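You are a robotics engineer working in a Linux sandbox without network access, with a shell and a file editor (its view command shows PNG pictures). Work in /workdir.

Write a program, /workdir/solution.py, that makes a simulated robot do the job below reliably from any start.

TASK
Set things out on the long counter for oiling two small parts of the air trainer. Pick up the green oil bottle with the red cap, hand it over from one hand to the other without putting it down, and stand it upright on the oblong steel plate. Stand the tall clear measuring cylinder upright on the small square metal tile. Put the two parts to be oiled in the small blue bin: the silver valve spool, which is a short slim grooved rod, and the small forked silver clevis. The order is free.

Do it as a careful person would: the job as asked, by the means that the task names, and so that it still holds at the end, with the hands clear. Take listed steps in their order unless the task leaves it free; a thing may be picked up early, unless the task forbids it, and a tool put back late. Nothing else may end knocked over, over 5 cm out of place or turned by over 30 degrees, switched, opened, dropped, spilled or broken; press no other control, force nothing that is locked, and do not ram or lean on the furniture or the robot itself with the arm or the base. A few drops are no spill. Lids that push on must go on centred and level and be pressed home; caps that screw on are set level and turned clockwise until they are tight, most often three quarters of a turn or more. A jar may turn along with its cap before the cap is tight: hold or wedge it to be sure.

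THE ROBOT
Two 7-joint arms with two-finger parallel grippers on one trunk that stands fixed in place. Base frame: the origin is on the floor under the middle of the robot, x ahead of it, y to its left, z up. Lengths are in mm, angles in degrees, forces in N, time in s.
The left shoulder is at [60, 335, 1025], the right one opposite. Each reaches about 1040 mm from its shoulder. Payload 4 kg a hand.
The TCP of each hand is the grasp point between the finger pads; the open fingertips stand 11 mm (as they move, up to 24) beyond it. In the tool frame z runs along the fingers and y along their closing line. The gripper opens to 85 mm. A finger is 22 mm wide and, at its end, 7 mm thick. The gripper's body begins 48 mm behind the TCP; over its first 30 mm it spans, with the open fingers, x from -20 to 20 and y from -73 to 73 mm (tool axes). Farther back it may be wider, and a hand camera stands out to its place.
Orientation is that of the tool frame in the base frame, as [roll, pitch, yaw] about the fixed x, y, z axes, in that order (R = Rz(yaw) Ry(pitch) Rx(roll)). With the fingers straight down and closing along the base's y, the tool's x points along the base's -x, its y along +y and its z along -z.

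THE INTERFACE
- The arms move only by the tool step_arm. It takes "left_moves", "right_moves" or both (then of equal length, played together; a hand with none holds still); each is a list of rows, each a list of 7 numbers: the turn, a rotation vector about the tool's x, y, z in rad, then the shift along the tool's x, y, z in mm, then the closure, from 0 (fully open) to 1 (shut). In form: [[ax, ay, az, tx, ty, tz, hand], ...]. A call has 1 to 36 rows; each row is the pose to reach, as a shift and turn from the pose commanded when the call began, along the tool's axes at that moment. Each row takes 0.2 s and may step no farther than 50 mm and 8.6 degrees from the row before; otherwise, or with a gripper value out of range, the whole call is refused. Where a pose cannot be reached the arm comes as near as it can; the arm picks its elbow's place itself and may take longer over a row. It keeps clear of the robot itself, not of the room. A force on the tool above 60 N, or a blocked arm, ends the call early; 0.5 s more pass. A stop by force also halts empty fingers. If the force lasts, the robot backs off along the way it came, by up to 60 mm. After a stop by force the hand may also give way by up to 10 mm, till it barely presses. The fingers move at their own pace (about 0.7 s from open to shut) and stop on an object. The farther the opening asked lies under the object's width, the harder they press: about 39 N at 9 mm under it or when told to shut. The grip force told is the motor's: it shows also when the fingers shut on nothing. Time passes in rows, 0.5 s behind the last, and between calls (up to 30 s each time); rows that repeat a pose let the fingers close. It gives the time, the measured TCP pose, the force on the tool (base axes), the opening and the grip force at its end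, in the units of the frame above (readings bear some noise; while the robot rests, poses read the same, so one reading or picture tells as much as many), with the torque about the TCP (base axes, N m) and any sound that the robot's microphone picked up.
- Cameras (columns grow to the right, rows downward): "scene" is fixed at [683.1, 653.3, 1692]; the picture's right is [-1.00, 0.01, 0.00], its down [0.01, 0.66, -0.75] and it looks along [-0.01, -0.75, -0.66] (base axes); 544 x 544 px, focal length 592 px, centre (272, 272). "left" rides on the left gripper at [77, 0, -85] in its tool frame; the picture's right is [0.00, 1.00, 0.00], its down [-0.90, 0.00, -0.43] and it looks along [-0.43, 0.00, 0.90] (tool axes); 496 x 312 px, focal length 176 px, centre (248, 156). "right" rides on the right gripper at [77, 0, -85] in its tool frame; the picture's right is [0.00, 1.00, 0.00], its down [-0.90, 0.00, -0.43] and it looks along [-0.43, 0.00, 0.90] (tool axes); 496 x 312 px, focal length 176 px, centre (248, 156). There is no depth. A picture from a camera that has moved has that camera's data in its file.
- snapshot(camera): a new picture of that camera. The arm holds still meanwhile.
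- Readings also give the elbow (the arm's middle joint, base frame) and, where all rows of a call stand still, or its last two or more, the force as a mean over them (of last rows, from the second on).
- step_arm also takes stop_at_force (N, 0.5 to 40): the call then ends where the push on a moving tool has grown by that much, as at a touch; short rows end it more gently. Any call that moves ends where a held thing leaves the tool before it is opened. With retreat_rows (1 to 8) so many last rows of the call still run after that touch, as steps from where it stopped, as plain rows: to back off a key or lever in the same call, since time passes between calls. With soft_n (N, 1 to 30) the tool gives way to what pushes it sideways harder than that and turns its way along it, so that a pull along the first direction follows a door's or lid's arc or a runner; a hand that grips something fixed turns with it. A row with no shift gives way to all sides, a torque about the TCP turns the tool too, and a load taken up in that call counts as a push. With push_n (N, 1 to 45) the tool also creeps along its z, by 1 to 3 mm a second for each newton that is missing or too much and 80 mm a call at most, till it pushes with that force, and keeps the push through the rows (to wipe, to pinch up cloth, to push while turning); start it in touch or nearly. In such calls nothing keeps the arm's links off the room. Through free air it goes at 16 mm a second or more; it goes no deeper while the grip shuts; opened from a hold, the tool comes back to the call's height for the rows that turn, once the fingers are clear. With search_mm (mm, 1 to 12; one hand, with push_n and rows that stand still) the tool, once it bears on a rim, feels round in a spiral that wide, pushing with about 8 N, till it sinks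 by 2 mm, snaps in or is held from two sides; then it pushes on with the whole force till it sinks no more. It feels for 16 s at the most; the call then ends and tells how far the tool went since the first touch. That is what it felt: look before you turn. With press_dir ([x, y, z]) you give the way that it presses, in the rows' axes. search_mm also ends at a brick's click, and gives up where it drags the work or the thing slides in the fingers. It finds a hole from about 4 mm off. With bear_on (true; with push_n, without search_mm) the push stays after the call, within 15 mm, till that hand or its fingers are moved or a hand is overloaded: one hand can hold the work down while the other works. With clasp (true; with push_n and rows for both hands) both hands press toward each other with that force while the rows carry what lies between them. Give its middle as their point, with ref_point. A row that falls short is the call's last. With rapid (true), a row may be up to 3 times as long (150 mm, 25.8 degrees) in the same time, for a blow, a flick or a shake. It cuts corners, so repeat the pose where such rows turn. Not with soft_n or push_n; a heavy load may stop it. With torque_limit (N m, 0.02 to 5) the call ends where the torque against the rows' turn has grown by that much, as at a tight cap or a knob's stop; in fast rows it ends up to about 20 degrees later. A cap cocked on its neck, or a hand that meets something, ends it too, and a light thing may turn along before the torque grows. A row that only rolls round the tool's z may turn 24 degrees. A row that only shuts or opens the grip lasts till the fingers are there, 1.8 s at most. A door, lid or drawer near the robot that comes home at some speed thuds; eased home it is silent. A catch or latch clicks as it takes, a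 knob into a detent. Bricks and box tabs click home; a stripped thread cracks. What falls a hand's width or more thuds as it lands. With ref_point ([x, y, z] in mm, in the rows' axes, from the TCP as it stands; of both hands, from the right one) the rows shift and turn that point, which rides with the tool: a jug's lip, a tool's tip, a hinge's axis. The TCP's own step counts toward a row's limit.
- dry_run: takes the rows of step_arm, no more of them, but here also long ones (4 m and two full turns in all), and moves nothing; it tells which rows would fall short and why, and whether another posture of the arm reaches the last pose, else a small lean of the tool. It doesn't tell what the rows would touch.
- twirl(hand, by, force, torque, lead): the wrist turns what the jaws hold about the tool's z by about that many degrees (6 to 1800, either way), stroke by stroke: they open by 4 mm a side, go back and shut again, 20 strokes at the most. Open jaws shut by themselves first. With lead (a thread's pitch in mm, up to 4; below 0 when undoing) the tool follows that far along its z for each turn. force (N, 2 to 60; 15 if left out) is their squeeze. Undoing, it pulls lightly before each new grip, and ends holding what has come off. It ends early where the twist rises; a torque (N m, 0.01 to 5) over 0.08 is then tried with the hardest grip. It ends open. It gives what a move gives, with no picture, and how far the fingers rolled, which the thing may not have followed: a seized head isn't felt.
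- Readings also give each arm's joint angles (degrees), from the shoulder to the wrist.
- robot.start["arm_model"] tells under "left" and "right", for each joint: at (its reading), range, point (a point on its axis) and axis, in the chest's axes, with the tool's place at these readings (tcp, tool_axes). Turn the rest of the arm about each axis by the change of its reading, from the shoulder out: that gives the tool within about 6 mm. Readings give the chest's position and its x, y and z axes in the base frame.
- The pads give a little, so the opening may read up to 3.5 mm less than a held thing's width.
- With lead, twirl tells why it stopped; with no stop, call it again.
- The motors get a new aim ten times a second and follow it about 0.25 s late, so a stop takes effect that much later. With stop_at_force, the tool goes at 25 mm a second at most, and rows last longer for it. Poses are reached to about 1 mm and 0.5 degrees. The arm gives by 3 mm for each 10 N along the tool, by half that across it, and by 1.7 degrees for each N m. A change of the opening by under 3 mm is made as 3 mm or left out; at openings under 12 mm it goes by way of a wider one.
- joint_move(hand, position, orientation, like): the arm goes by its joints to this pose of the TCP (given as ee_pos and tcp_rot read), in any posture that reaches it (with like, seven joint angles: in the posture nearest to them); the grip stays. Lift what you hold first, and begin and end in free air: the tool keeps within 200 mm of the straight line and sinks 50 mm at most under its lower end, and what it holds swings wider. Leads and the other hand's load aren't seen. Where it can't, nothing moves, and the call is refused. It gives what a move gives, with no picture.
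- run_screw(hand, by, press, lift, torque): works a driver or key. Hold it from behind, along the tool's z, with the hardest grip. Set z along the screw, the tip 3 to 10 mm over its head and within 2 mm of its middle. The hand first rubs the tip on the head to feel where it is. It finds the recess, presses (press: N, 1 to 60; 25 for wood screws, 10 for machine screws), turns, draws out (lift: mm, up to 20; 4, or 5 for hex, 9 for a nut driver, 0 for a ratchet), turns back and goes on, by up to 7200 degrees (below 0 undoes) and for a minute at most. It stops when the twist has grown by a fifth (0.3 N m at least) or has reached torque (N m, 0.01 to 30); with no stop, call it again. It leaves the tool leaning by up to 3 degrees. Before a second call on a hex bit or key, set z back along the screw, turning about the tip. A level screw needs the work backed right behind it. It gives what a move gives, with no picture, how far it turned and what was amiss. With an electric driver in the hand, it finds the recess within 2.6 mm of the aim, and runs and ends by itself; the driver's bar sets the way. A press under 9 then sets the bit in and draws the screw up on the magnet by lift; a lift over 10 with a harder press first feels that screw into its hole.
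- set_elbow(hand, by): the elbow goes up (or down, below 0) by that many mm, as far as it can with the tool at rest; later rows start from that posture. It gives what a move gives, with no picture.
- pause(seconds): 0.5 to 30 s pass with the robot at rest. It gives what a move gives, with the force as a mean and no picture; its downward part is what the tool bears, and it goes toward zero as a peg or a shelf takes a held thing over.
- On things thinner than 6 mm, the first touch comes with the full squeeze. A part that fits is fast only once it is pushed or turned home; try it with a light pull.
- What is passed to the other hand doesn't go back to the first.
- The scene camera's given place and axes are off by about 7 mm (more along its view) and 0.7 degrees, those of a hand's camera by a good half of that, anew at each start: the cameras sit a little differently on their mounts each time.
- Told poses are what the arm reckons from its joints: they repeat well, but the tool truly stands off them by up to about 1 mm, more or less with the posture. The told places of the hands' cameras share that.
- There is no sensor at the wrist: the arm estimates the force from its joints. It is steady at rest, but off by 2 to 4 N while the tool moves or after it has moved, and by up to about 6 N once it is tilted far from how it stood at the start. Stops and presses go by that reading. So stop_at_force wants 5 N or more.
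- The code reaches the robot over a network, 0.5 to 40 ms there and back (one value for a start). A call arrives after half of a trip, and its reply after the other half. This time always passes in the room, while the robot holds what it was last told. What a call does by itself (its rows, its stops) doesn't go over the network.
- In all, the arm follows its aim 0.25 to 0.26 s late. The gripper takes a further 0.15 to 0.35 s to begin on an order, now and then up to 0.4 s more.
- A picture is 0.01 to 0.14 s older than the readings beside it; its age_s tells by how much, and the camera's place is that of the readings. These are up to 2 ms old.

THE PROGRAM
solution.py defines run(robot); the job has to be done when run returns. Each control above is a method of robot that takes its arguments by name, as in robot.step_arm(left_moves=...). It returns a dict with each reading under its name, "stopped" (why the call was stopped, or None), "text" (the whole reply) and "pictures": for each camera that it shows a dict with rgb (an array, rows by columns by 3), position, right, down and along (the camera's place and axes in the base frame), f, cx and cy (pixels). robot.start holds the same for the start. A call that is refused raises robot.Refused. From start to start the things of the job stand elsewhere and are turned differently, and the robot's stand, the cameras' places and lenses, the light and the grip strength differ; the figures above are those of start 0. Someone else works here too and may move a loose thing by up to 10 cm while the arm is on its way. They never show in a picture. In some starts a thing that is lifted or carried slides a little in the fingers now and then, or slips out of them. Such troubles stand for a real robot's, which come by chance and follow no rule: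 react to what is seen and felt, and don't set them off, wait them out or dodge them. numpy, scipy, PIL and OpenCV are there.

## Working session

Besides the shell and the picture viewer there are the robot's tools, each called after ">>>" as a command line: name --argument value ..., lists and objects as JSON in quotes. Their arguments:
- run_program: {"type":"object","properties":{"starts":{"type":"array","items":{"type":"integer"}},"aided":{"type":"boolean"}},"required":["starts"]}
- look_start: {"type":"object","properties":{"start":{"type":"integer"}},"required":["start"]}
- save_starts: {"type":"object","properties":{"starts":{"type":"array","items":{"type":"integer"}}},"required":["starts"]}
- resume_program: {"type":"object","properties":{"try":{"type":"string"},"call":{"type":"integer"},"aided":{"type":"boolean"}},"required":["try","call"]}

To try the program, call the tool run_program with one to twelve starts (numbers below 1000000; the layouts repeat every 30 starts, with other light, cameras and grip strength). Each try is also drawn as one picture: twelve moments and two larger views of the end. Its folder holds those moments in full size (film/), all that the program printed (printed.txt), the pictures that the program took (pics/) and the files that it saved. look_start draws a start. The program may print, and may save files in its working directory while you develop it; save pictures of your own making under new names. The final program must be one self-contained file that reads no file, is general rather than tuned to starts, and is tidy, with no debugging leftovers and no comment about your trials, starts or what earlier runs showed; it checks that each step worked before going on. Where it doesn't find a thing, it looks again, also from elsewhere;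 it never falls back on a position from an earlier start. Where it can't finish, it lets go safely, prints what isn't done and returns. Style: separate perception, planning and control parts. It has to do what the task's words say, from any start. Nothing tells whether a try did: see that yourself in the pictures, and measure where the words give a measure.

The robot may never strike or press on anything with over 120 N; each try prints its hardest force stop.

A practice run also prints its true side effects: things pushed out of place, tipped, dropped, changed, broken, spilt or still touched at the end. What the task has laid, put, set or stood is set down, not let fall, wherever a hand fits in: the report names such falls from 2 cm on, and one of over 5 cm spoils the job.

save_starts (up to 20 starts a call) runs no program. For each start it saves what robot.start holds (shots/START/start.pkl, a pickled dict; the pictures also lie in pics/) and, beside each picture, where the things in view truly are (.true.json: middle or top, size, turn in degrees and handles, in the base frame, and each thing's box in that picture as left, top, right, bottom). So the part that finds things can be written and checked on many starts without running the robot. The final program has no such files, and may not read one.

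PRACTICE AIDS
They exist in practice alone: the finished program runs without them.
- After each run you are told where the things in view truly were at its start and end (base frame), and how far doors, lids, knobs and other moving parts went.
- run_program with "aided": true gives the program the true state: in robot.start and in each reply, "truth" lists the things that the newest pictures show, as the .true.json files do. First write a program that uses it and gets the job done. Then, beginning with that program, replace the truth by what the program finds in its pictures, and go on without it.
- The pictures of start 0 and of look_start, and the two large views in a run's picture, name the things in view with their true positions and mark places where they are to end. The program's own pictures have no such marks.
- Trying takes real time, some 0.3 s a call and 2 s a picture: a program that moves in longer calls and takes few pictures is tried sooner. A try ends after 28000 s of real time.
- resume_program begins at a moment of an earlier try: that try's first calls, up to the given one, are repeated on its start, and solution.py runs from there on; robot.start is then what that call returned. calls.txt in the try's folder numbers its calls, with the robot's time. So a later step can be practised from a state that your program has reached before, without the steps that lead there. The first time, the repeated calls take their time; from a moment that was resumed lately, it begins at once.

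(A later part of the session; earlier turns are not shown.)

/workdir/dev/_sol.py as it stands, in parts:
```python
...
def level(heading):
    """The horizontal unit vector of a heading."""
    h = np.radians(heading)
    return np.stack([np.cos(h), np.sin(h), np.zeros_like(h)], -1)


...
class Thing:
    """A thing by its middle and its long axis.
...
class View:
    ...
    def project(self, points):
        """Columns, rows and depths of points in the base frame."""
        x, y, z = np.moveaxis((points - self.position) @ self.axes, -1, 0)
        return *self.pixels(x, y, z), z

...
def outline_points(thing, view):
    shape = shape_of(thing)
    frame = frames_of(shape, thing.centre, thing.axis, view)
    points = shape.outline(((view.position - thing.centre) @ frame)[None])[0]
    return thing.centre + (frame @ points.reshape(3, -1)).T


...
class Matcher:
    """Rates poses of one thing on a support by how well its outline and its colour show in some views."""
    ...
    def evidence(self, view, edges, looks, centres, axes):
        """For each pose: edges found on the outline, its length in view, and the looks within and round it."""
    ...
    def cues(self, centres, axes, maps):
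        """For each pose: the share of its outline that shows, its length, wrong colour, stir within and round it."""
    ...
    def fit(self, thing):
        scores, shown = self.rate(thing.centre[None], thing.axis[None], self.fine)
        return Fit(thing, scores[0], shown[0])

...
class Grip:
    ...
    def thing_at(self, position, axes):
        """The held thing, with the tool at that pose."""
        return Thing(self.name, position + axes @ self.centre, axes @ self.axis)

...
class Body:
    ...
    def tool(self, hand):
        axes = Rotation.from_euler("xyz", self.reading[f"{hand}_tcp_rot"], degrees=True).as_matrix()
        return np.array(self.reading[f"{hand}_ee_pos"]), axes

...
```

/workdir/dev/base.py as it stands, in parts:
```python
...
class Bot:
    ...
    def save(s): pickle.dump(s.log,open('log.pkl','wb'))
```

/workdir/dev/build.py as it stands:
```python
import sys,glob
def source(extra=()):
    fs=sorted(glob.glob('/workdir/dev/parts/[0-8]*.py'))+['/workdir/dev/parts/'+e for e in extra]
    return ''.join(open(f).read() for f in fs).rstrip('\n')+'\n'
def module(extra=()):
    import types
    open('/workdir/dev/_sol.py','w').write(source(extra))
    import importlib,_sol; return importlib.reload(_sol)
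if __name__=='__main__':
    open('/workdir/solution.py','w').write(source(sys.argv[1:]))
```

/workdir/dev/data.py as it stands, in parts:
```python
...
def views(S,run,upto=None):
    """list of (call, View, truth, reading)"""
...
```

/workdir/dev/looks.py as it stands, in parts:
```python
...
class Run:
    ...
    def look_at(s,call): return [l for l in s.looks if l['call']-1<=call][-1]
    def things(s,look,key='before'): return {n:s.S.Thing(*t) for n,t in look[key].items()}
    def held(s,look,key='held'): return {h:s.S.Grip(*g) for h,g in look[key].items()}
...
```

```bash
cd /workdir; sed -n 1,200p solution.py
```

```text
"""Sets out the oil bottle, the measuring cylinder, the valve spool and the clevis.

Lengths are in mm and angles in degrees, in the base frame. A hand's pose is
[x, y, z, heading, pitch]: the fingers point along the heading, pitched below
the horizontal, and their closing line is level.
"""

from collections import namedtuple
from contextlib import suppress
from dataclasses import dataclass, replace
from functools import cached_property
from itertools import combinations, permutations, product

import cv2
import numpy as np
from scipy.optimize import least_squares
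from scipy.sparse.csgraph import dijkstra
from scipy.spatial.transform import Rotation

# --------------------------------------------------------------------------
# The things and the robot
# --------------------------------------------------------------------------

COUNTER = 900.0
WORK_AREA = ((404, 1080), (-780, 440))
TRAINER_FRONT = 580.0
TRAINER_GAP = 92.0
BIN_FLOOR = 3.0
BIN_INSIDE = 52.5
FULL_OPENING = 85.0
HANDS = ("left", "right")
OTHER = {"left": "right", "right": "left"}
UP = np.array([0.0, 0.0, 1.0])

SIZES = {  # in the order in which they are looked for, the plainest first
    "bottle": (68, 68, 170),
    "bin": (120, 120, 50),
    "valve": (52, 36, 36),
    "supply": (126, 80, 75),
    "plate": (140, 70, 12),
    "tile": (64, 64, 9),
    "clevis": (51, 20, 20),
    "spool": (70, 16, 16),
    "cylinder": (50, 50, 170),
}
PROFILES = {  # (height, radius) of the two vessels
    "bottle": ((0, 34), (136, 34), (153, 14.3), (170, 14.3)),
    "cylinder": ((0, 22.7), (170, 25)),
}
PARTS = ("clevis", "spool")
WEIGHTS = {"bottle": 4.5, "cylinder": 1.5, "clevis": 1.0, "spool": 1.0}
GOALS = {"bottle": "plate", "cylinder": "tile", "clevis": "bin", "spool": "bin"}
SUPPORTS = {name: ("supply", "bin", "plate", "tile") for name in PARTS} | {name: ("plate", "tile") for name in PROFILES}


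def level(heading):
    """The horizontal unit vector of a heading."""
    h = np.radians(heading)
    return np.stack([np.cos(h), np.sin(h), np.zeros_like(h)], -1)


def heading_of(vector):
    return np.degrees(np.arctan2(vector[..., 1], vector[..., 0]))


def wrap(angle, period=360.0):
    return (angle + period / 2) % period - period / 2


def length(vectors):
    return np.linalg.norm(vectors, axis=-1)


def unit(vectors):
    return vectors / np.maximum(length(vectors), 1e-9)[..., None]


def grid(*ranges):
    return np.stack(np.meshgrid(*ranges, indexing="ij"), -1)


def turn_about(axis, degrees):
    k = np.cross(np.eye(3), axis)
    angle = np.radians(degrees)[..., None, None]
    return np.eye(3) + np.sin(angle) * k + (1 - np.cos(angle)) * (k @ k)


def tool_axes(heading, pitch):
    """The tool's axes as columns, with the camera on the upper side."""
    p = np.radians(pitch)[..., None]
    x = level(heading) * np.sin(p) + UP * np.cos(p)
    z = level(heading) * np.cos(p) - UP * np.sin(p)
    return np.stack([x, np.cross(z, x), z], -1)


def pose_of(position, axes):
    angles = heading_of(axes[..., 1]) + 90, np.degrees(np.arctan2(-axes[..., 2, 2], axes[..., 2, 0]))
    return np.concatenate([position, np.stack([wrap(angles[0]), angles[1]], -1)], -1)


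def pose_change(start, goal):
    return np.concatenate([(goal - start)[..., :3], wrap((goal - start)[..., 3:])], -1)


def radius_at(name, height):
    return np.interp(height, *zip(*PROFILES[name]))


@dataclass
class Thing:
    """A thing by its middle and its long axis.

    A vessel's axis points to its top; that of a part that stands on end lies across it.
    """

    name: str
    centre: np.ndarray
    axis: np.ndarray
    on_end: bool = False

    @property
    def yaw(self):
        return heading_of(self.axis)

    @property
    def standing(self):
        return self.name in PROFILES and self.axis[2] > 0.7

    @property
    def lying(self):
        return self.name in PROFILES and not self.standing

    @property
    def size(self):
        size = np.array(SIZES[self.name], float)
        return size[::-1] if self.lying or self.on_end else size

    @property
    def foot(self):
        return self.centre[2] - self.size[2] / 2

    @property
    def top(self):
        return self.centre[2] + self.size[2] / 2

    @property
    def seat(self):
        """The height at which other things rest on it or in it."""
        return self.foot + BIN_FLOOR if self.name == "bin" else self.top

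    def gap_to(self, places):
        """How far places lie outside its outline, seen from above."""
        offsets = (places - self.centre) @ turn_about(UP, self.yaw)
        if self.standing:
            return length(offsets[..., :2]) - self.size[0] / 2
        outside = abs(offsets[..., :2]) - self.size[:2] / 2
        return length(np.maximum(outside, 0)) + np.minimum(outside.max(-1), 0)


def upright(name, place, surface):
    """A vessel standing at a place on a surface of the given height."""
    return Thing(name, np.array([place[0], place[1], surface + SIZES[name][2] / 2]), UP)


def come_to_rest(thing, surface):
    """A thing as it rests on a surface once it is let go."""
    axis = UP if thing.name in PROFILES else level(thing.yaw)
    return replace(upright(thing.name, thing.centre, surface), axis=axis)


def support_of(thing, things):
    for name in SUPPORTS.get(thing.name, ()):
        if name in things and things[name].gap_to(thing.centre) < 0 and abs(things[name].seat - thing.foot) < 5:
            return name
    return "counter"


def trainer_side(things):
    """The trainer stands to the left of the supply box."""
    return things["supply"].centre[1] + TRAINER_GAP if "supply" in things else 300.0


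# --------------------------------------------------------------------------
# Perception: pictures and the cameras' true places
# --------------------------------------------------------------------------

CAMERAS = ("scene", *HANDS)
MOUNT_SPREAD = np.array([(7, 7, 12, 0.7, 0.7, 0.7)] + [(4, 4, 4, 0.4, 0.4, 0.4)] * 2)
OPPONENT_COLOURS = np.float32([(1, 1, 1), (1.5, 0, -1.5), (-0.75, 1.5, -0.75)]) / 3
MAP_STEP = 2.0
PATCH = 22


def blur(image, sigma):
    return cv2.GaussianBlur(image, (0, 0), sigma)


def sample(image, columns, rows):
    """The image's values at tables of pixels; zero outside it."""
    return cv2.remap(image, np.float32(columns), np.float32(rows), cv2.INTER_LINEAR)
```

```bash
cd /workdir; sed -n 200,765p solution.py
```

```text
    return cv2.remap(image, np.float32(columns), np.float32(rows), cv2.INTER_LINEAR)


class View:
    """A picture with its camera and the robot's balls at that time."""

    def __init__(self, camera, picture, balls):
        self.camera = camera
        self.rgb = np.float32(picture["rgb"])
        self.f = float(picture["f"])
        self.middle = np.float32([picture["cx"], picture["cy"]]) - 0.5
        self.told = np.array(picture["position"]), np.array([picture[k] for k in ("right", "down", "along")]).T
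        self.position, self.axes = self.told
        self.balls = balls
        self.edge_maps = {}

    def remount(self, error):
        """Corrects the told place by a shift and a turn in the camera's own axes."""
        position, axes = self.told
        self.position = position + axes @ error[:3]
        self.axes = axes @ Rotation.from_rotvec(np.radians(error[3:])).as_matrix()
        vars(self).pop("free", None)

    def pixels(self, x, y, z):
        """Columns and rows of points in the camera's axes; those behind it fall outside the picture."""
        scale = self.f / np.maximum(z, 1e-3)
        return np.clip(x * scale + self.middle[0], -5000, 5000), np.clip(y * scale + self.middle[1], -5000, 5000)

    def project(self, points):
        """Columns, rows and depths of points in the base frame."""
        x, y, z = np.moveaxis((points - self.position) @ self.axes, -1, 0)
        return *self.pixels(x, y, z), z

    def on_counter(self, columns, rows):
        rays = np.stack([columns - self.middle[0], rows - self.middle[1], 0 * rows + self.f], -1) @ self.axes.T
        return self.position + rays * (COUNTER - self.position[2]) / rays[..., 2:]

    def cover(self, groups):
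        """The pixels that lie within or just round the hull of any group of points."""
        mask = np.zeros(self.rgb.shape[:2], np.uint8)
        for points in groups:
            columns, rows, depth = self.project(points)
            if (depth > 2).sum() > 2:
                corners = np.int32(np.stack([columns, rows], -1)[depth > 2].round())
                cv2.fillConvexPoly(mask, cv2.convexHull(corners), 1)
        return cv2.dilate(mask, cv2.getStructuringElement(cv2.MORPH_ELLIPSE, (7, 7))) > 0

    @cached_property
    def free(self):
        """The pixels that the robot leaves free."""
        rays = self.balls[:, :3] - self.position
        side = unit(np.cross(rays, self.axes[:, 0] + 1e-3))
        rings = level(np.arange(0, 360, 30))[:, :2] @ np.stack([side, np.cross(unit(rays), side)], 1)
        rings = self.balls[:, None, :3] + 1.05 * self.balls[:, None, 3:] * rings
        ahead = (self.project(rings)[2].min(1) > 2) & (length(rays) > 1.5 * self.balls[:, 3])
        return np.pad(~self.cover(rings[ahead])[2:-2, 2:-2], 2)

    @cached_property
    def grey(self):
        return np.log(self.rgb.mean(-1) + 8)

    @cached_property
    def tints(self):
        """For red, green and blue, how plainly each pixel has that colour."""
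        image = np.log(blur(self.rgb, 0.7) + 12)
        pale = self.free & (np.ptp(image, axis=-1) < 0.35)
        image -= np.median(image[pale], 0) if pale.any() else 0
        others = np.stack([np.roll(image, shift, -1) for shift in (1, 2)])
        lead = image - 0.75 * others.max(0) - 0.25 * others.min(0)
        return np.clip((lead - 0.1) / 0.15, 0, 1)

    def edges(self, scale):
        """Each pixel's edge as a vector of twice its angle, and how busy it is there from 0 to 1."""
        if scale not in self.edge_maps:
            image = np.log(self.rgb + 20) @ OPPONENT_COLOURS.T
            dy, dx = np.gradient(blur(image, 0.6 * scale) - blur(image, 3.5 * scale), axis=(0, 1))
            some = self.free[::3, ::3] | (self.free.mean() < 0.01)
            noise = np.median((dx * dx + dy * dy)[::3, ::3][some], 0)
            gain = 1 / (noise + 0.2 * noise[0] + 1e-8)
            energy, plus, cross = (dx * dx + dy * dy) @ gain, (dx * dx - dy * dy) @ gain, 2 * dx * dy @ gain
            usual = np.median(energy[::3, ::3][some]) + 1e-6
            around = 0.4 * energy + 0.8 * blur(energy, 1.5 * scale) + 1.5 * usual
            near = blur(energy, 0.8 * scale)
            self.edge_maps[scale] = np.dstack([plus / around, cross / around]), near / (near + 12 * usual)
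        return self.edge_maps[scale]


def grain_map(view, places):
    """The counter's fine grain at a grid of places, and where the view shows it."""
    *pixels, depth = view.project(places)
    grey = sample(view.grey, *pixels)
    shown = (sample(np.float32(view.free), *pixels) > 0.99) & (depth < 3.2 * view.f)
    grain = blur(grey, 0.9) - blur(grey, 3.0)
    usual = np.median(abs(grain[shown])) if shown.any() else 1.0
    return grain * shown * (blur(grain * grain, 2.0) < (4 * usual) ** 2), shown


def grain_matches(first, second, places, reach):
    """Pairs of places at which two maps show the same patch of grain."""
    both = cv2.blur(np.float32(first[1] & second[1]), (2 * PATCH, 2 * PATCH))
    padded, edge = np.pad(second[0], reach), PATCH + 2 * reach
    for i, j in product(*(range(PATCH + 4, count - PATCH, PATCH + 12) for count in both.shape)):
        if both[i, j] < 0.85:
            continue
        fits = cv2.matchTemplate(padded[i - PATCH:i + edge, j - PATCH:j + edge],
                                 first[0][i - PATCH:i + PATCH, j - PATCH:j + PATCH], cv2.TM_CCORR_NORMED)
        u, v = np.unravel_index(fits.argmax(), fits.shape)
        if fits[u, v] > 0.35 and 0 < min(u, v) and max(u, v) < 2 * reach:
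            lines = fits[u - 1:u + 2, v], fits[u, v - 1:v + 2]
            du, dv = ((c - a) / (4 * b - 2 * a - 2 * c + 1e-9) for a, b, c in lines)
            yield places[i, j], places[i, j] + MAP_STEP * np.array([u + du - reach, v + dv - reach, 0])


def calibrate(views):
    """The errors of the cameras' mounts that make all views agree about the counter's grain."""
    places = grid(*(np.arange(*span, MAP_STEP) for span in WORK_AREA), [COUNTER])[:, :, 0]

    def remount(scaled):
        errors = dict(zip(CAMERAS, scaled.reshape(-1, 6) * MOUNT_SPREAD))
        for view in views:
            view.remount(errors[view.camera])
        return errors

    def misfit(scaled):
        remount(scaled)
        return np.concatenate([scaled] + [(a.on_counter(*p) - b.on_counter(*q)).ravel() for a, p, b, q in pairs])

    scaled = np.zeros(MOUNT_SPREAD.size)
    for reach, tolerance in ((55, 15.0), (10, 3.0), (4, 1.0)):
        remount(scaled)
        pairs = []
        for (a, first), (b, second) in combinations([(view, grain_map(view, places)) for view in views], 2):
            found = np.array(list(grain_matches(first, second, places, reach)))
            if len(found):
                pairs.append((a, a.project(found[:, 0])[:2], b, b.project(found[:, 1])[:2]))
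        scaled = least_squares(misfit, scaled, loss="cauchy", f_scale=tolerance).x
    return remount(scaled)


# --------------------------------------------------------------------------
# Perception: the things' outlines
# --------------------------------------------------------------------------

HALO = 14.0


def halo_round(long, wide):
    """Points a little way off a rectangle."""
    ring = level(np.arange(0, 360, 22.5))
    return (ring / abs(ring).max(-1, keepdims=True) * (long / 2, wide / 2, 0) + HALO * ring).T


def square(half):
    corners = half * np.array([(1, 1), (-1, 1), (-1, -1), (1, -1)])
    return list(zip(corners, np.roll(corners, 1, 0)))


class Block:
    """The edges of a box that lies level, with more lines (from, to) on its top."""

    faces_the_eye = False

    def __init__(self, size, spacing, lines=()):
        half = np.array(size) / 2
        edges = [(np.array([*a, half[2]]), np.array([*b, half[2]]), UP, UP) for a, b in lines]
        for (i, j, k), s, t in product(((0, 1, 2), (1, 2, 0), (2, 0, 1)), (-1, 1), (-1, 1)):
            along, first, second = np.eye(3)[[i, j, k]] * np.array([[1], [s], [t]])
            if size[i] > 15:
                edges.append((half * (first + second - along), half * (first + second + along), first, second))
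        marks = []
        for a, b, first, second in edges:
            count = max(2, round(length(b - a) / spacing))
            marks += [(a + (b - a) * (n + 0.5) / count, (b - a) / count, first, second) for n in range(count)]
        self.points, self.steps, *self.faces = np.float32(marks).transpose(1, 2, 0)
        self.core = (grid(np.linspace(-0.7, 0.7, 4), (-0.6, 0.6), [0.6]).reshape(-1, 3) * half).T
        self.halo = halo_round(*np.maximum(size[:2], size[2]))

    def outline(self, eyes):
        """For eyes in the shape's axes: points on its edges, their steps along them, and which are seen."""
        first, second = (eyes @ face > (self.points * face).sum(0) for face in self.faces)
        return self.points, self.steps, first | second


class Round:
    """The edges of a turned shape: sides (height, radius, height, radius), rings (height, radius, facing).

    Its core are places (height, offset from the axis) that lie well within its outline.
    """

    faces_the_eye = True

    def __init__(self, height, spacing, sides, rings, core):
        marks = []
        for (h0, r0, h1, r1), side in product(sides, (-1, 1)):
            count = max(2, round(np.hypot(h1 - h0, r1 - r0) / spacing))
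            marks += [(h0 + (h1 - h0) * share - height / 2, r0 + (r1 - r0) * share,
                       (h1 - h0) / count, (r1 - r0) / count, side) for share in (np.arange(count) + 0.5) / count]
        self.sides = np.float32(marks).T
        marks = []
        for h, r, facing in rings:
            count = max(12, round(2 * np.pi * r / spacing))
            marks += [(h - height / 2, r, 2 * np.pi * (n + 0.5) / count, 2 * np.pi * r / count, facing)
                      for n in range(count)]
        self.rings = np.float32(marks).T
        self.core = np.array([(h - height / 2, offset, 0) for h, offset in core]).T
        self.halo = halo_round(height, 2 * rings[0][1])

    def outline(self, eyes):
        """For eyes in the shape's axes: points on its edges, their steps along them, and which are seen."""
        rise, distance = eyes[:, :1], eyes[:, 2:] + 1e-3
        h, r, dh, dr, side = self.sides
        c = np.clip((r + dr / dh * (rise - h)) / distance, -1, 1)
        s = side * np.sqrt(1 - c * c)
        sides = h, r * s, r * c, dh, dr * s, dr * c, abs(c) < 1
        h, r, angle, step, facing = self.rings
        c, s = np.cos(angle), np.sin(angle)
        rings = h, r * s, r * c, 0 * h, step * c, -step * s, (distance * c > r) | (facing * (rise - h) > 0)
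        marks = np.concatenate([np.stack(np.broadcast_arrays(*part), 1) for part in (sides, rings)], 2)
        return marks[:, :3], marks[:, 3:6], marks[:, 6] > 0


SHAPES = {
    "bottle": Round(170, 10, [(3, 34, 136, 34), (136, 34, 152, 15.5), (153, 14.3, 169, 14.3)],
                    [(2, 33.7, -1), (45, 34.4, 0), (92, 34.4, 0), (136, 34, 1), (153, 14.3, 0), (169.5, 13.4, 1)],
                    [*product((12, 30, 146, 163), (-9, 9)), *product((102, 118, 134), (-27, -12, 12, 27))]),
    "cylinder": Round(170, 7, [(3, 22.8, 170, 24.8)], [(1.5, 23, 1), (170.3, 24.7, 1)],
                      product(range(25, 150, 20), [0])),
    "spool": Round(70, 4, [(0, 8, 17, 8), (17, 4.5, 28, 4.5), (28, 8, 42, 8), (42, 4.5, 53, 4.5), (53, 8, 70, 8)],
                   [(0, 8, -1), (17, 8, 1), (28, 8, -1), (42, 8, 1), (53, 8, -1), (70, 8, 1)],
                   product(range(4, 70, 9), [0])),
    "clevis": Block((50, 20, 20), 5, [((-4, -5.5), (25, -5.5)), ((-4, 5.5), (25, 5.5)), ((-4, -5.5), (-4, 5.5))]),
    "plate": Block((140, 70, 12), 12),
    "tile": Block((62, 62, 9), 6),
    "bin": Block((117, 117, 50), 16, square(BIN_INSIDE)),
    "supply": Block((122, 76, 75), 14),
    "valve": Block((52, 36, 36), 9),
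}
CLEVIS_ON_END = Block((20, 20, 50), 5, [((-10, -5.5), (10, -5.5)), ((-10, 5.5), (10, 5.5))])
TINTS = {"valve": [0], "bottle": [0, 1], "bin": [2]}
PERIODS = {"bottle": 360, "cylinder": 360, "clevis": 360, "tile": 90, "bin": 90}


def shape_of(thing):
    return CLEVIS_ON_END if thing.on_end else SHAPES[thing.name]


def frames_of(shape, centres, axes, view):
    """A shape's axes (as columns) at each pose; a round one turns its z toward the camera."""
    across = unit(np.cross(view.position - centres if shape.faces_the_eye else UP, axes))
    return np.stack([axes, across, np.cross(axes, across)], -1)


def outline_points(thing, view):
    shape = shape_of(thing)
    frame = frames_of(shape, thing.centre, thing.axis, view)
    points = shape.outline(((view.position - thing.centre) @ frame)[None])[0]
    return thing.centre + (frame @ points.reshape(3, -1)).T


# --------------------------------------------------------------------------
# Perception: finding things
# --------------------------------------------------------------------------

SHORT_OUTLINE = 60.0
CANDIDATES = 8
BATCH = 600
SHORTLISTS = dict.fromkeys(SIZES, 1500) | dict.fromkeys(("supply", "plate", "tile"), 9000)
SURE = {"bottle": 0.28, "bin": 0.3, "valve": 0.2, "supply": 0.3, "plate": 0.35, "tile": 0.28,
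        "spool": 0.15, "clevis": 0.3, "cylinder": 0.17}


@dataclass
class Fit:
    """A pose of a thing, how well it matches, and how many pixels of its outline are in view."""

    thing: Thing = None
    score: float = 0.0
    shown: float = 0.0

    def __bool__(self):
        return self.thing is not None

    @property
    def sure(self):
        return bool(self) and self.score > SURE[self.thing.name]

    @property
    def weight(self):
        """The score, marked down where few pixels speak for it."""
        return self.score * self.shown / (self.shown + 5 * SHORT_OUTLINE)


def mouth_of(box):
    """The inner corners of the bin's rim."""
    return box.centre + (box.top - box.centre[2]) * UP + 1.35 * BIN_INSIDE * level(box.yaw + np.arange(45, 360, 90))


class Matcher:
    """Rates poses of one thing on a support by how well its outline and its colour show in some views."""

    def __init__(self, guess, views, things, support):
        self.guess, self.shape, self.views, self.support = guess, shape_of(guess), views, support
        self.name = name = guess.name
        self.fine, self.coarse = [], []
        hiding = [thing for other, thing in things.items()
                  if other not in (name, support) and not (other == "cylinder" and name == "tile")]
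        for view in views:
            free = np.float32(view.free & ~view.cover(outline_points(thing, view) for thing in hiding))
            if support == "bin":
                free *= view.cover([mouth_of(things["bin"])])
            fault = 1 - view.tints[..., TINTS[name]].max(-1) if name in TINTS else view.tints.max(-1)
            pixels_per_mm = view.f / length(guess.centre - view.position)
            scale = 1 if pixels_per_mm < 0.75 else 2 if pixels_per_mm < 1.6 else 4
            for maps, (edges, stir) in ((self.fine, view.edges(max(scale // 2, 1))), (self.coarse, view.edges(scale))):
                maps.append([np.dstack([edges * free[..., None], free]), np.dstack([fault * free, stir * free, free])])
            self.coarse[-1][0] = blur(self.coarse[-1][0], 1.3 * scale)

    def evidence(self, view, edges, looks, centres, axes):
        """For each pose: edges found on the outline, its length in view, and the looks within and round it."""
        frames = frames_of(self.shape, centres, axes, view)
        turn, shift = np.float32(view.axes.T @ frames), np.float32((centres - view.position) @ view.axes)[..., None]
        points, steps, seen = self.shape.outline(-(shift * turn).sum(1))
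        x, y, z = (turn @ points + shift).transpose(1, 0, 2)
        dx, dy, dz = (turn @ steps).transpose(1, 0, 2)
        z = np.maximum(z, 1e-3)
        dx, dy = (dx - x * dz / z) * view.f / z, (dy - y * dz / z) * view.f / z
        plus, cross, free = sample(edges, *view.pixels(x, y, z)).transpose(2, 0, 1)
        squared = dx * dx + dy * dy + 1e-9
        weight = seen * np.minimum(np.sqrt(squared), 8)
        found = (weight * (plus * (dy * dy - dx * dx) - 2 * cross * dx * dy) / squared).sum(1)
        shown = (weight * free).sum(1)
        trust = np.clip((shown / (weight.sum(1) + 1e-9) - 0.2) / 0.5, 0, 1)
        within, around = (sample(looks, *view.pixels(*(turn @ np.float32(marks) + shift).transpose(1, 0, 2))).sum(1)
                          for marks in (self.shape.core, self.shape.halo))
        return trust[:, None] * np.column_stack([found, shown, within, around])

    def cues(self, centres, axes, maps):
        """For each pose: the share of its outline that shows, its length, wrong colour, stir within and round it."""
        sums = np.zeros((len(centres), 8))
        for view, (edges, looks) in zip(self.views, maps):
            *pixels, depth = view.project(centres)
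            reach = view.middle + 0.4 * max(SIZES[self.name]) * view.f / np.maximum(depth, 1)[:, None]
            rows = np.flatnonzero((abs(np.transpose(pixels) - view.middle) < reach).all(-1) & (depth > 1))
            for i in range(0, len(rows), BATCH):
                batch = rows[i:i + BATCH]
                sums[batch] += self.evidence(view, edges, looks, centres[batch], axes[batch])
        found, shown, fault, within, inner, _, around, outer = sums.T
        fault = (fault + 0.5 * (self.name in TINTS)) / (inner + 0.5)
        within, around = (within + 0.1) / (inner + 0.5), (around + 0.1) / (outer + 0.5)
        return found / (shown + SHORT_OUTLINE), shown, fault, within, around

    def rate(self, centres, axes, maps):
        """Each pose's score, and the length of its outline that is in view."""
        scores, shown, fault, within, around = self.cues(centres, axes, maps)
        if self.support == "bin":
            return scores * (1 - fault ** 2) * np.clip(2 * within, 0, 1.3), shown
        if self.support == "supply":  # its edges run close round a part and mark it down
            scores *= 1.25
        if self.name in PARTS:
            return scores * (1 - around) * np.clip(2 * (within - around) + 0.3, 0.1, 2), shown
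        if self.name in ("plate", "tile", "cylinder"):
            scores *= 1 - within
        return scores * (1 - fault ** 2), shown

    def fit(self, thing):
        scores, shown = self.rate(thing.centre[None], thing.axis[None], self.fine)
        return Fit(thing, scores[0], shown[0])

    def shown_within(self, distance, thing):
        """The length of a thing's outline in the views that were taken from within a distance."""
        return sum(self.evidence(view, *maps, thing.centre[None], thing.axis[None])[0, 1]
                   for view, maps in zip(self.views, self.fine) if length(view.position - thing.centre) < distance)

    def occupied(self, thing):
        """Whether a small part's place is as busy as it is with the part there, even if its outline is faint."""
        return self.name in PARTS and self.cues(thing.centre[None], thing.axis[None], self.fine)[3][0] > 0.5

    def outlined(self, thing):
        """Whether a thing's outline shows plainly, however it looks within."""
        return self.cues(thing.centre[None], thing.axis[None], self.fine)[0][0] > 0.35

    def refine(self, centre, axis, shifts=np.eye(3)[:2]):
        """Climbs to the best pose nearby, shifting along two directions and turning about the vertical."""
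        turn = np.degrees(5.0 / max(SIZES[self.name])) * (axis[2] < 0.9)
        moves = grid((0, -1, 1), (0, -1, 1), (0, -1, 1) if turn else (0,)).reshape(-1, 3)
        for maps, step in ((self.coarse, 1), (self.fine, 0.4), (self.fine, 0.15)):
            for _ in range(5):
                centres = centre + 2.5 * step * moves[:, :2] @ shifts
                axes = turn_about(UP, turn * step * moves[:, 2]) @ axis
                scores, shown = self.rate(centres, axes, maps)
                best = scores.argmax()
                centre, axis = centres[best], axes[best]
                if best == 0:
                    break
        return Fit(replace(self.guess, centre=centre, axis=axis), scores[best], shown[best])

    def busiest(self, places):
        """The places round which most edges of the right colour lie."""
        total = 0
        for view, (_, looks) in zip(self.views, self.coarse):
            *pixels, depth = view.project(np.resize(places, (len(places) // 1000 + 1, 1000, 3)))
            spread = np.clip(0.3 * max(SIZES[self.name]) * view.f / max(np.median(depth), 300), 1, 15)
            fault, stir, free = looks.transpose(2, 0, 1)
            total += sample(blur(np.dstack([stir * (1 - fault), free]), spread), *pixels).reshape(-1, 2)
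        return places[np.argsort(-(total[:, 0] / (total[:, 1] + 0.3))[:len(places)])[:SHORTLISTS[self.name]]]

    def search(self, places):
        """The best fits with the thing's middle near any of the places."""
        axes = UP[None]
        if not self.guess.standing:
            axes = level(np.arange(0, PERIODS.get(self.name, 180), np.degrees(13.0 / max(SIZES[self.name]))))
            places = self.busiest(places) if len(places) > SHORTLISTS[self.name] else places
        scores = self.rate(np.repeat(places, len(axes), 0), np.tile(axes, (len(places), 1)), self.coarse)[0]
        scores = scores.reshape(len(places), -1)
        fits = []
        while len(fits) < CANDIDATES and scores.max() > 0.01:
            i, j = np.unravel_index(scores.argmax(), scores.shape)
            fits.append(self.refine(places[i], axes[j]))
            scores[length(places - places[i]) < 12] = 0
        return fits


def postures(name):
    """A thing as it usually rests, and then as it may have landed after a fall."""
    flat = Thing(name, np.zeros(3), level(0.0))
    if name in PROFILES:
        return [replace(flat, axis=UP), flat]
    return [flat, replace(flat, on_end=True)] if name == "clevis" else [flat]


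def search(guess, views, things, reach=np.inf):
    """Fits of a thing in the posture of a guess, at all free places of the counter and of what it may rest on."""
    name, size = guess.name, guess.size
    step = 4.0 if max(size) < 100 or name == "cylinder" else 6.0
    area = grid(*(np.arange(*span, step) for span in WORK_AREA), [COUNTER]).reshape(-1, 3)
    if "supply" in things:
        area = area[(area[:, 0] < TRAINER_FRONT + 40) | (area[:, 1] < trainer_side(things))]
    area = area[length((area - guess.centre)[:, :2]) < reach]
    gaps = {other: thing.gap_to(area) for other, thing in things.items()
            if other != name and (thing.foot < COUNTER + 2 or (thing.standing and name in PARTS))}
    fits = []
    for support in ("counter", *(other for other in SUPPORTS.get(name, ()) if other in gaps and not guess.lying)):
        allowed = np.ones(len(area), bool)
        for other, gap in gaps.items():
            allowed &= gap < 0 if other == support else gap > 0.3 * min(size[:2])
        if allowed.any():
            places = area[allowed]
            places[:, 2] = (things[support].seat if support in things else COUNTER) + size[2] / 2
            fits += Matcher(replace(guess, centre=places.mean(0)), views, things, support).search(places)
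    return fits


# --------------------------------------------------------------------------
# Perception: keeping track of the things
# --------------------------------------------------------------------------

MOVED_AT_MOST = 135.0
WELL_SHOWN = 50.0
CLOSE_BY = 350.0
LEAST_SLIDE = 10.0
LEAST_PUSH = 6.0
SLIGHT_SHIFT = 3.5
BYSTANDERS = ("supply", "valve")


def clearly_better(new, old):
    """Whether a fit beats another; the farther off it is, the better it has to match."""
    distance = min(length(new.thing.centre - old.thing.centre), 90)
    return new.score > (1.1 + distance / 100) * max(old.score, 0) + 0.02


def seen_in_hand(vessel, closing_line, views):
    """A held vessel as the views show it: it may have slid down between the pads."""
    def slid(fit):
        return (vessel.centre - fit.thing.centre) @ vessel.axis > LEAST_SLIDE

    matcher = Matcher(vessel, views, {}, None)
    shifts = np.array([vessel.axis, np.cross(vessel.axis, closing_line)])
    fits = [matcher.refine(vessel.centre - slide * vessel.axis, vessel.axis, shifts) for slide in range(0, 91, 6)]
    fit = max(fits, key=lambda fit: fit.score / (1.15 if slid(fit) else 1))
    return replace(vessel, centre=fit.thing.centre) if slid(fit) and fit.score > 0.6 * SURE[vessel.name] else vessel


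class World:
    """What the pictures have shown of the things and of the cameras."""

    def __init__(self):
        self.mounts = {}
        self.things = {}
        self.gone = {}
        self.refuted = []

    def view(self, camera, picture, balls):
        view = View(camera, picture, balls)
        view.remount(self.mounts.get(camera, np.zeros(6)))
        return view

    def best_real(self, fits):
        """The best fit, but rather not one at a place where a close look has shown nothing."""
        def refuted(thing):
            return any(ghost.name == thing.name and length(ghost.centre - thing.centre) < 15 for ghost in self.refuted)

        return max(fits, key=lambda fit: (fit.sure and not refuted(fit.thing), fit.weight), default=Fit())

    def find(self, names, views):
        """Searches the whole counter for things; the first views also tell how the cameras are mounted."""
        self.mounts = self.mounts or calibrate(views)
        for name in names:
            others = {other: thing for other, thing in self.things.items() if other != name}
            fit = Fit()
            for guess in postures(name):
                if fit.weight < 1.2 * SURE[name]:
                    fit = self.best_real([*search(guess, views, others), *filter(None, [fit])])
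            if fit.sure:
                self.things[name] = fit.thing

    def follow(self, name, views, loads):
        """Keeps a thing where it was, unless the views show it better close by or plainly elsewhere."""
        thing, others = self.things[name], {**self.things, **loads}
        matcher = Matcher(thing, views, others, support_of(thing, self.things))
        old, new = matcher.fit(thing), matcher.refine(thing.centre, thing.axis)
        occupied = matcher.occupied(thing)
        traces = new.score > 0.5 * SURE[name] or occupied or matcher.outlined(thing)
        self.gone[name] = old.shown > WELL_SHOWN and not traces
        close = matcher.shown_within(CLOSE_BY, new.thing) > 3 * WELL_SHOWN
        sharper = close and clearly_better(new, old) and name not in ("bin", *BYSTANDERS)
        shifted = old.score < 0.7 * new.score and length(new.thing.centre - thing.centre) > LEAST_PUSH
        pushed = name == "bin" and shifted and new.weight > SURE[name]
        if new.sure and (sharper or pushed):
            self.things[name] = new.thing
        faint = new.score < (0.5 if occupied and not close else 1.3) * SURE[name]
        if old.shown > WELL_SHOWN and (faint or pushed):
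            fits = search(thing, views, others, MOVED_AT_MOST)
            found = self.best_real(fit for fit in fits if fit.thing.foot < thing.foot + 1)
            needed = 2.0 if occupied else 0.75 if self.gone[name] else 1.1
            if (found.weight if name == "bin" else found.score) > needed * SURE[name] and clearly_better(found, new):
                self.things[name], self.gone[name] = found.thing, False

    def update(self, views, loads, heeded):
        """Follows all things; tells whether the heeded one has shifted at all, or another more than slightly."""
        before = dict(self.things)
        for name in SIZES:
            if name in self.things:
                self.follow(name, views, loads)
        return any(length(self.things[name].centre - thing.centre) > SLIGHT_SHIFT * (name != heeded)
                   for name, thing in before.items())

    def forget(self, name):
        if name in self.things:
            self.refuted.append(self.things.pop(name))

    def confirm(self, name):
        """Forgets a thing if the last look has shown its place without it; tells whether it is still known."""
        if self.gone.get(name):
            self.forget(name)
        return name in self.things


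# --------------------------------------------------------------------------
# Planning: the arms
# --------------------------------------------------------------------------

PAD_HALF_WIDTH = 11.0
ARM_WEIGHTS = (18.2, 20.4, 11.1)  # the arm's weight as shared out to its elbow, wrist and TCP
WRIST_BALLS = np.array(
    [(0, y, -68, 20) for y in (-12, 12)]
```

```bash
cd /workdir/dev; python3 build.py 90_truth.py; ls; cat looks.py | head -60; grep -h "moved plate\|moved tile" /workdir/runs/0[12]*/printed.txt /workdir/runs/030*/printed.txt | wc -l; grep "moved plate\|moved tile\|WRONG plate\|WRONG tile" /workdir/runs/02[0-9]*/printed.txt /workdir/runs/030*/printed.txt | cut -c14-140 | head -50
```

```text
_sol.py
base.py
binlog.py
build.py
corr.py
crops.py
cross.py
data.py
e1.py
e2.py
e3.py
e4.py
e5.py
e6.py
ed.py
final_v1.py
gaps.py
grips.py
handovers.png
handovers.py
heights.py
inhand.pkl
inhand_pic.py
jumps.py
k2.py
kin.py
kin2.py
lint.py
looks.py
losses.py
m0.png
m1.png
mk_hands.py
montage.py
ortho.py
parts
parts_ctx6
parts_ctx7
resume.py
rim.py
show.py
sketch.py
slack.py
slides.py
slides2.py
state.py
strip.png
strip.py
t19.py
t_bin.py
t_bin2.py
t_cal.py
t_cues.py
t_end.py
t_find.py
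t_follow.py
t_gate.py
t_green.py
t_hand.py
t_hands.py
t_hands2.py
t_hands3.py
t_hands4.py
t_inhand.py
t_inhand2.py
t_inhand3.py
t_part.py
t_plan.py
t_profile.py
t_rank.py
t_replay.py
t_surv.py
t_surv2.py
t_surv3.py
t_tight.py
t_track.py
t_track2.py
t_v.py
t_why.py
thing_pic.py
tilts.py
truth.py
"""replay of logged looks"""
import show,pickle,glob,numpy as np
from scipy.spatial.transform import Rotation as R
class Run:
    def __init__(s,S,run):
        s.S=S; s.name=run; s.dir=glob.glob(f'/workdir/runs/{run}')[0]; s.L=pickle.load(open(s.dir+'/log.pkl','rb')); s.looks=pickle.load(open(s.dir+'/looks.pkl','rb'))
        st=s.L[0][2]; s.arms={h:S.Arm(st['arm_model'][h],np.array(st['chest position'])) for h in S.HANDS}; s.mounts=s.looks[0]['mounts'] if s.looks else {}
    def reading(s,call):
        while 'left_ee_pos' not in s.L[call][2]: call-=1
        return s.L[call][2]
    def joints(s,call,h): return np.array(s.reading(call)[h+'_joint angles'])
    def tool(s,call,h):
        r=s.reading(call); return np.array(r[h+'_ee_pos']),R.from_euler('xyz',r[h+'_tcp_rot'],degrees=True).as_matrix()
    def balls(s,call,h,load=None): return np.vstack(s.arms[h].balls(s.joints(call,h),min(85,s.reading(call)[h+'_opening']),load))
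    def view(s,call):
        n,k,r,T=s.L[call]; v=s.S.View(k['camera'],r['pictures'][k['camera']],np.vstack([s.balls(call,h) for h in s.S.HANDS])); v.remount(s.mounts.get(k['camera'],np.zeros(6))); return v
    def views(s,look): return [s.view(c) for c in range(look['call']-3,look['call'])]
    def look_at(s,call): return [l for l in s.looks if l['call']-1<=call][-1]
    def things(s,look,key='before'): return {n:s.S.Thing(*t) for n,t in look[key].items()}
    def held(s,look,key='held'): return {h:s.S.Grip(*g) for h,g in look[key].items()}
    def truth(s,call,age=3):
        S=s.S; return {n:S.Thing(n,np.array(t['centre'],float),S.UP if n in S.PROFILES and t['tilt']<60 else S.level(float(t['yaw']))) for n,t in s.L[call][3].items() if call-t['call']<age}
36
/023_start92/printed.txt:  call 206 WRONG plate [ 5.4 -6.1  0. ] tilt 0
/025_start101/printed.txt:  call 60 moved tile [22.4 15.5  0. ]
/027_start115/printed.txt:  call 40 moved tile [-21.1 -38.1   0. ]
/027_start115/printed.txt:  call 40 WRONG tile [-21.6 -37.5   0.5] tilt 0
/027_start115/printed.txt:  call 79 moved plate [-21.4 -29.9   0. ]
/027_start115/printed.txt:  call 79 WRONG plate [-21.5 -29.4   0. ] tilt 0
/027_start115/printed.txt:  call 94 moved tile [22.6 37.9  0. ]
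/027_start115/printed.txt:  call 99 moved tile [-22.6 -37.8   0. ]
/027_start115/printed.txt:  call 171 moved tile [23.  38.5  0. ]
/027_start115/printed.txt:  call 191 moved plate [20.6 28.4  0. ]
/027_start115/printed.txt:  call 228 moved tile [-21.4 -38.2   0. ]
/027_start115/printed.txt:  call 232 moved tile [21.5 41.   0. ]
/027_start115/printed.txt:  call 271 moved tile [-21.9 -37.    0. ]
/027_start115/printed.txt:  call 275 moved tile [22.4 38.   0. ]
/027_start115/printed.txt:  call 315 moved tile [-22.  -38.6   0. ]
/027_start115/printed.txt:  call 323 moved tile [22.9 38.   0. ]
/027_start115/printed.txt:  call 358 moved tile [-22.  -38.5   0. ]
/027_start115/printed.txt:  call 389 moved tile [21.9 38.5  0. ]
/027_start115/printed.txt:  call 403 moved tile [-22.1 -38.9   0. ]
/027_start115/printed.txt:  call 424 moved tile [22.1 38.4  0. ]
/027_start115/printed.txt:  call 436 moved tile [-22.1 -38.    0. ]
/027_start115/printed.txt:  call 461 moved tile [21.6 37.5  0. ]
/027_start115/printed.txt:  call 488 moved tile [-22.2 -37.9   0. ]
/027_start115/printed.txt:  call 496 moved plate [-18.6 -34.2   0. ]
/027_start115/printed.txt:  call 496 WRONG plate [-18.2 -32.9   0. ] tilt 0
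/027_start115/printed.txt:  call 500 moved plate [18.6 30.8  0. ]
/027_start115/printed.txt:  call 543 moved tile [22.2 38.5  0. ]
/027_start115/printed.txt:  call 555 moved tile [-21.9 -38.    0. ]
/027_start115/printed.txt:  call 598 moved tile [22.2 38.4  0. ]
/027_start115/printed.txt:  call 605 moved tile [-22.2 -38.5   0. ]
/027_start115/printed.txt:  call 617 moved tile [22.5 45.4  0. ]
/027_start115/printed.txt:  call 617 WRONG tile [0.6 7.9 0.5] tilt 0
/027_start115/printed.txt:  call 642 moved plate [-18.2 -30.8   0. ]
/027_start115/printed.txt:  call 650 moved tile [-22.1 -45.4   0. ]
/027_start115/printed.txt:  call 650 WRONG tile [-21.5 -37.5   0.5] tilt 0
/027_start115/printed.txt:  call 661 moved tile [22.5 38.   0. ]
/027_start115/printed.txt:  call 665 moved tile [-22.9 -37.9   0. ]
/028_start145/printed.txt:  call 182 WRONG plate [ 5.1 -5.   0. ] tilt 0
```

>>> run_program --starts '[219]' --aided true

```text
start 219: the program ran to its end; ended at 447 s after 336 calls; force stops 0; side effects: airoil tipped; picture: runs/033_start219/film.png
truly, at the start (base frame, mm): air tool oil can middle [633.0, -407.0, 985.0], turned 45.0 degrees; steel slide plate middle [897.0, -154.0, 906.0], turned 149.0 degrees; measuring cylinder middle [503.0, -158.0, 985.0], turned 126.0 degrees; polished metal tile middle [636.0, -3.0, 904.0], turned -132.0 degrees; valve spool middle [707.0, 320.0, 983.0], turned -90.0 degrees; bin blue top [572.0, 153.0, 903.0], turned -96.0 degrees; rod clevis middle [540.0, -27.0, 910.0], turned 20.0 degrees; parts bin middle [572.0, 153.0, 925.0], turned -96.0 degrees; power supply box middle [703.0, 320.0, 937.0], turned -98.0 degrees
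truly, at the end (base frame, mm): air tool oil can middle [994.0, -18.0, 934.0], turned -33.0 degrees; steel slide plate middle [897.0, -154.0, 906.0], turned 149.0 degrees; measuring cylinder middle [636.0, -3.0, 994.0], turned 144.0 degrees; polished metal tile middle [636.0, -3.0, 904.0], turned -132.0 degrees; valve spool middle [569.0, 127.0, 911.0], turned -7.0 degrees; bin blue top [572.0, 153.0, 903.0], turned -96.0 degrees; rod clevis middle [577.0, 165.0, 913.0], turned 39.0 degrees; counter reset button middle [703.0, 470.0, 1108.0], slid to -0.0 (shut 0.0, open 5.0); relay box stop button middle [703.0, 525.0, 1108.0], slid to -0.0 (shut 0.0, open 5.0); relay box start button middle [703.0, 580.0, 1108.0], slid to -0.0 (shut 0.0, open 5.0); parts bin middle [572.0, 153.0, 925.0], turned -96.0 degrees
truly, parts that move: counter reset button slides from 0 (shut) to 5 (open) mm: -0 at the start, -0 to -0 on the way, -0 at the end; relay box stop button slides from 0 (shut) to 5 (open) mm: -0 at the start, -0 to -0 on the way, -0 at the end; relay box start button slides from 0 (shut) to 5 (open) mm: -0 at the start, -0 to -0 on the way, -0 at the end; fourth cupboard left door turns from 0 (shut) to 100 (open) degrees: 0 at the start, 0 to 0 on the way, 0 at the end
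17 clevis l 23 
  call 22 moved plate [ 8.5 59.1  0. ]
  call 22 WRONG plate [ 7.5 59.6  0. ] tilt 0
75 cylinder l 36 
118 bottle l 9 
  call 175 moved plate [ -8.9 -59.5   0. ]
  call 196 moved plate [ 8.9 59.5  0. ]
  call 215 WRONG bottle [-88.8 -76.1  63. ] tilt 90
  find WRONG bottle [-18.  -27.6   0. ]
234 spool l 6 
  call 238 WRONG bottle [-18.  -27.6   0. ] tilt 90
  find WRONG bottle [-18.  -27.6   0. ]
Not done: the bottle isn't known to be set out on or in the plate.
calls 337 looks 59 cpu 151
```

```bash
cd /workdir/dev; export OMP_NUM_THREADS=1 OPENBLAS_NUM_THREADS=1; cat t_replay.py | head -50; cat > t_219.py <<'E'
import build,looks,numpy as np,cv2
from PIL import Image
S=build.module(); r=looks.Run(S,'033_start219')
true=S.Thing('plate',np.array([897,-154,906.]),S.level(149.))
false=r.things(r.look_at(196),'after')['plate']
ims=[]
for l in r.looks:
    if l['call'] in (23,27,) or 170<l['call']<215:
        v=r.views(l); things=r.things(l); loads={g.name:g.thing_at(*r.tool(l['call']-1,h)) for h,g in r.held(l).items()}
        s=''
        for t in (true,false):
            m=S.Matcher(t,v,{**things,**loads},'counter'); c=m.cues(t.centre[None],t.axis[None],m.fine); f=m.fit(t)
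            s+=' | sc %.2f sh %3.0f edge %.2f within %.2f'%(f.score,f.shown,c[0][0],c[3][0])+' '+','.join('%.0f/%.0f'%tuple(m.evidence(x,*mp,t.centre[None],t.axis[None])[0,:2]) for x,mp in zip(v,m.fine))
        print(l['call']-1,s)
        if l['call'] in (23,197):
            im=v[0].rgb.astype(np.uint8).copy(); im=cv2.resize(im,None,fx=4,fy=4,interpolation=cv2.INTER_CUBIC)
            raw=im.copy()
            for t,c in((true,(0,255,0)),(false,(255,0,0))):
                x,y,_=v[0].project(S.outline_points(t,v[0]))
                for a,b in zip(x,y): cv2.circle(im,(int(a*4+2),int(b*4+2)),2,c,-1)
            ims+=[raw[1400:1900,1300:1950],im[1400:1900,1300:1950]]
Image.fromarray(np.vstack([np.hstack(ims[:2]),np.hstack(ims[2:])])).save('m0.png')
E
python3 t_219.py
```

```text
"""replays the looks of runs through the tracker: false alarms with true beliefs; recall with displaced beliefs"""
import build,looks,sys,glob,os,pickle,time,numpy as np
S=build.module(); np.set_printoptions(precision=1,suppress=True,linewidth=200)
def one(run):
    R=looks.Run(S,run); rng=np.random.default_rng(0); out=[]; B=R.things(R.looks[0]); W=S.World(); t0=time.process_time(); spent=0
    for li,lk in enumerate(R.looks):
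        call=lk['call']-1; T=R.truth(call,9999); fresh=R.truth(call,3); V=R.views(lk); held=R.held(lk,'held_after'); names={g.name for g in held.values()}
        T['supply']=B['supply']; T['valve']=B['valve']
        loads={g.name:g.thing_at(*R.tool(call,h)) for h,g in held.items()}; things={n:t for n,t in T.items() if n not in names}
        things={n:(t if n in B and n in S.BYSTANDERS else S.Thing(n,t.centre+1.5*S.level(rng.uniform(0,360)),t.axis)) for n,t in things.items()}
        W.things=dict(things); t0=time.process_time(); W.update(V,loads,None); spent+=time.process_time()-t0
        tcps=[R.tool(call,h)[0] for h in S.HANDS]
        for n,t in things.items():
            if n not in fresh or (n in S.PROFILES and not t.standing): continue
            d=S.length(W.things[n].centre-T[n].centre); near=min(S.length(p-t.centre) for p in tcps)
            out.append(dict(kind='stay',run=run,call=call,name=n,d=d,gone=bool(W.gone[n]),near=near,sup=S.support_of(t,things)))
        for n,t in things.items():
            if n not in fresh or (n in S.PROFILES and not t.standing) or S.support_of(t,things) not in('counter','supply'): continue
            near=min(S.length(p-t.centre) for p in tcps)
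            if (near>190 and li%6) or any(S.support_of(o,things)==n for o in things.values()): continue
            for k in range(30):
                dist=rng.uniform(25,100); c=t.centre+dist*S.level(rng.uniform(0,360)); p=S.Thing(n,c,t.axis if t.standing else S.level(t.yaw+rng.uniform(-15,15)))
                sup=S.support_of(t,things)
                if (things[sup].gap_to(c)<-10 if sup!='counter' else c[0]>470 and all(o.gap_to(c)>max(S.SIZES[n][:2])/2 for m,o in things.items() if m!=n) and c[1]<S.trainer_side(things)-50):
                    W.things={**things,n:p}; W.follow(n,V,loads)
                    out.append(dict(kind='move',run=run,call=call,name=n,d=S.length(W.things[n].centre-T[n].centre),went=S.length(W.things[n].centre-c),dist=dist,gone=bool(W.gone[n]),near=near)); break
    print(run,'cpu per look %.2f'%(spent/len(R.looks)),flush=True)
    return out
def report(D):
    for n in S.SIZES:
        A=[r for r in D if r['name']==n and r['kind']=='stay']
        bad=[r for r in A if r['d']>6]; gone=[r for r in A if r['gone']]
        print(n,len(A),'false moves',[(r['run'][-3:],r['call'],round(r['d'])) for r in bad][:8],len(bad),'false gone',[(r['run'][-3:],r['call'],round(r['near'])) for r in gone][:6],len(gone))
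        for lo,hi in((0,190),(190,1e9)):
            M=[r for r in D if r['name']==n and r['kind']=='move' and lo<r['near']<=hi]
            if M: print('    near' if lo==0 else '    far ',len(M),'found',sum(r['d']<7 for r in M),'gone',sum(r['d']>=7 and r['gone'] for r in M),'wrong jump',sum(r['d']>=7 and r['went']>20 for r in M),'missed',[(r['run'][-3:],r['call'],round(r['dist'])) for r in M if r['d']>=7 and not r['gone']][:6*(lo==0)])
if __name__=='__main__':
    from multiprocessing import Pool
    runs=[os.path.basename(r) for a in sys.argv[1:] for r in sorted(glob.glob('/workdir/runs/'+a))]
    with Pool(2) as p: D=sum(p.map(one,runs,1),[])
    pickle.dump(D,open('/tmp/replay.pkl','wb')); report(D)
22  | sc 0.22 sh 294 edge 0.34 within 0.34 119/294,0/0,0/0 | sc 0.46 sh 302 edge 0.51 within 0.10 185/302,0/0,0/0
26  | sc 0.22 sh 294 edge 0.34 within 0.35 119/294,0/0,0/0 | sc 0.45 sh 302 edge 0.51 within 0.10 184/302,0/0,0/0
171  | sc 0.43 sh 699 edge 0.60 within 0.29 114/294,152/225,189/181 | sc 0.26 sh 568 edge 0.32 within 0.17 184/302,-10/136,24/129
175  | sc 0.44 sh 840 edge 0.58 within 0.24 119/294,152/242,255/305 | sc 0.24 sh 686 edge 0.28 within 0.14 183/302,-5/154,33/230
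179  | sc 0.46 sh 828 edge 0.59 within 0.22 118/294,157/229,248/305 | sc 0.25 sh 643 edge 0.29 within 0.14 182/302,-7/133,31/208
187  | sc 0.45 sh 811 edge 0.56 within 0.19 122/294,194/312,169/206 | sc 0.27 sh 618 edge 0.30 within 0.10 186/302,10/270,7/46
192  | sc 0.37 sh 499 edge 0.51 within 0.28 119/294,0/0,168/206 | sc 0.42 sh 348 edge 0.47 within 0.11 186/302,0/0,7/46
196  | sc 0.22 sh 294 edge 0.35 within 0.36 124/294,0/0,0/0 | sc 0.46 sh 302 edge 0.52 within 0.11 187/302,0/0,0/0
200  | sc 0.17 sh 251 edge 0.28 within 0.39 87/251,0/0,0/0 | sc 0.47 sh 248 edge 0.54 within 0.12 166/248,0/0,0/0
204  | sc 0.09 sh 250 edge 0.17 within 0.46 51/250,0/0,0/0 | sc 0.39 sh 249 edge 0.49 within 0.21 152/249,0/0,-0/0
208  | sc 0.11 sh 275 edge 0.18 within 0.35 59/275,0/0,0/0 | sc 0.28 sh 238 edge 0.41 within 0.32 122/238,0/0,0/0
```

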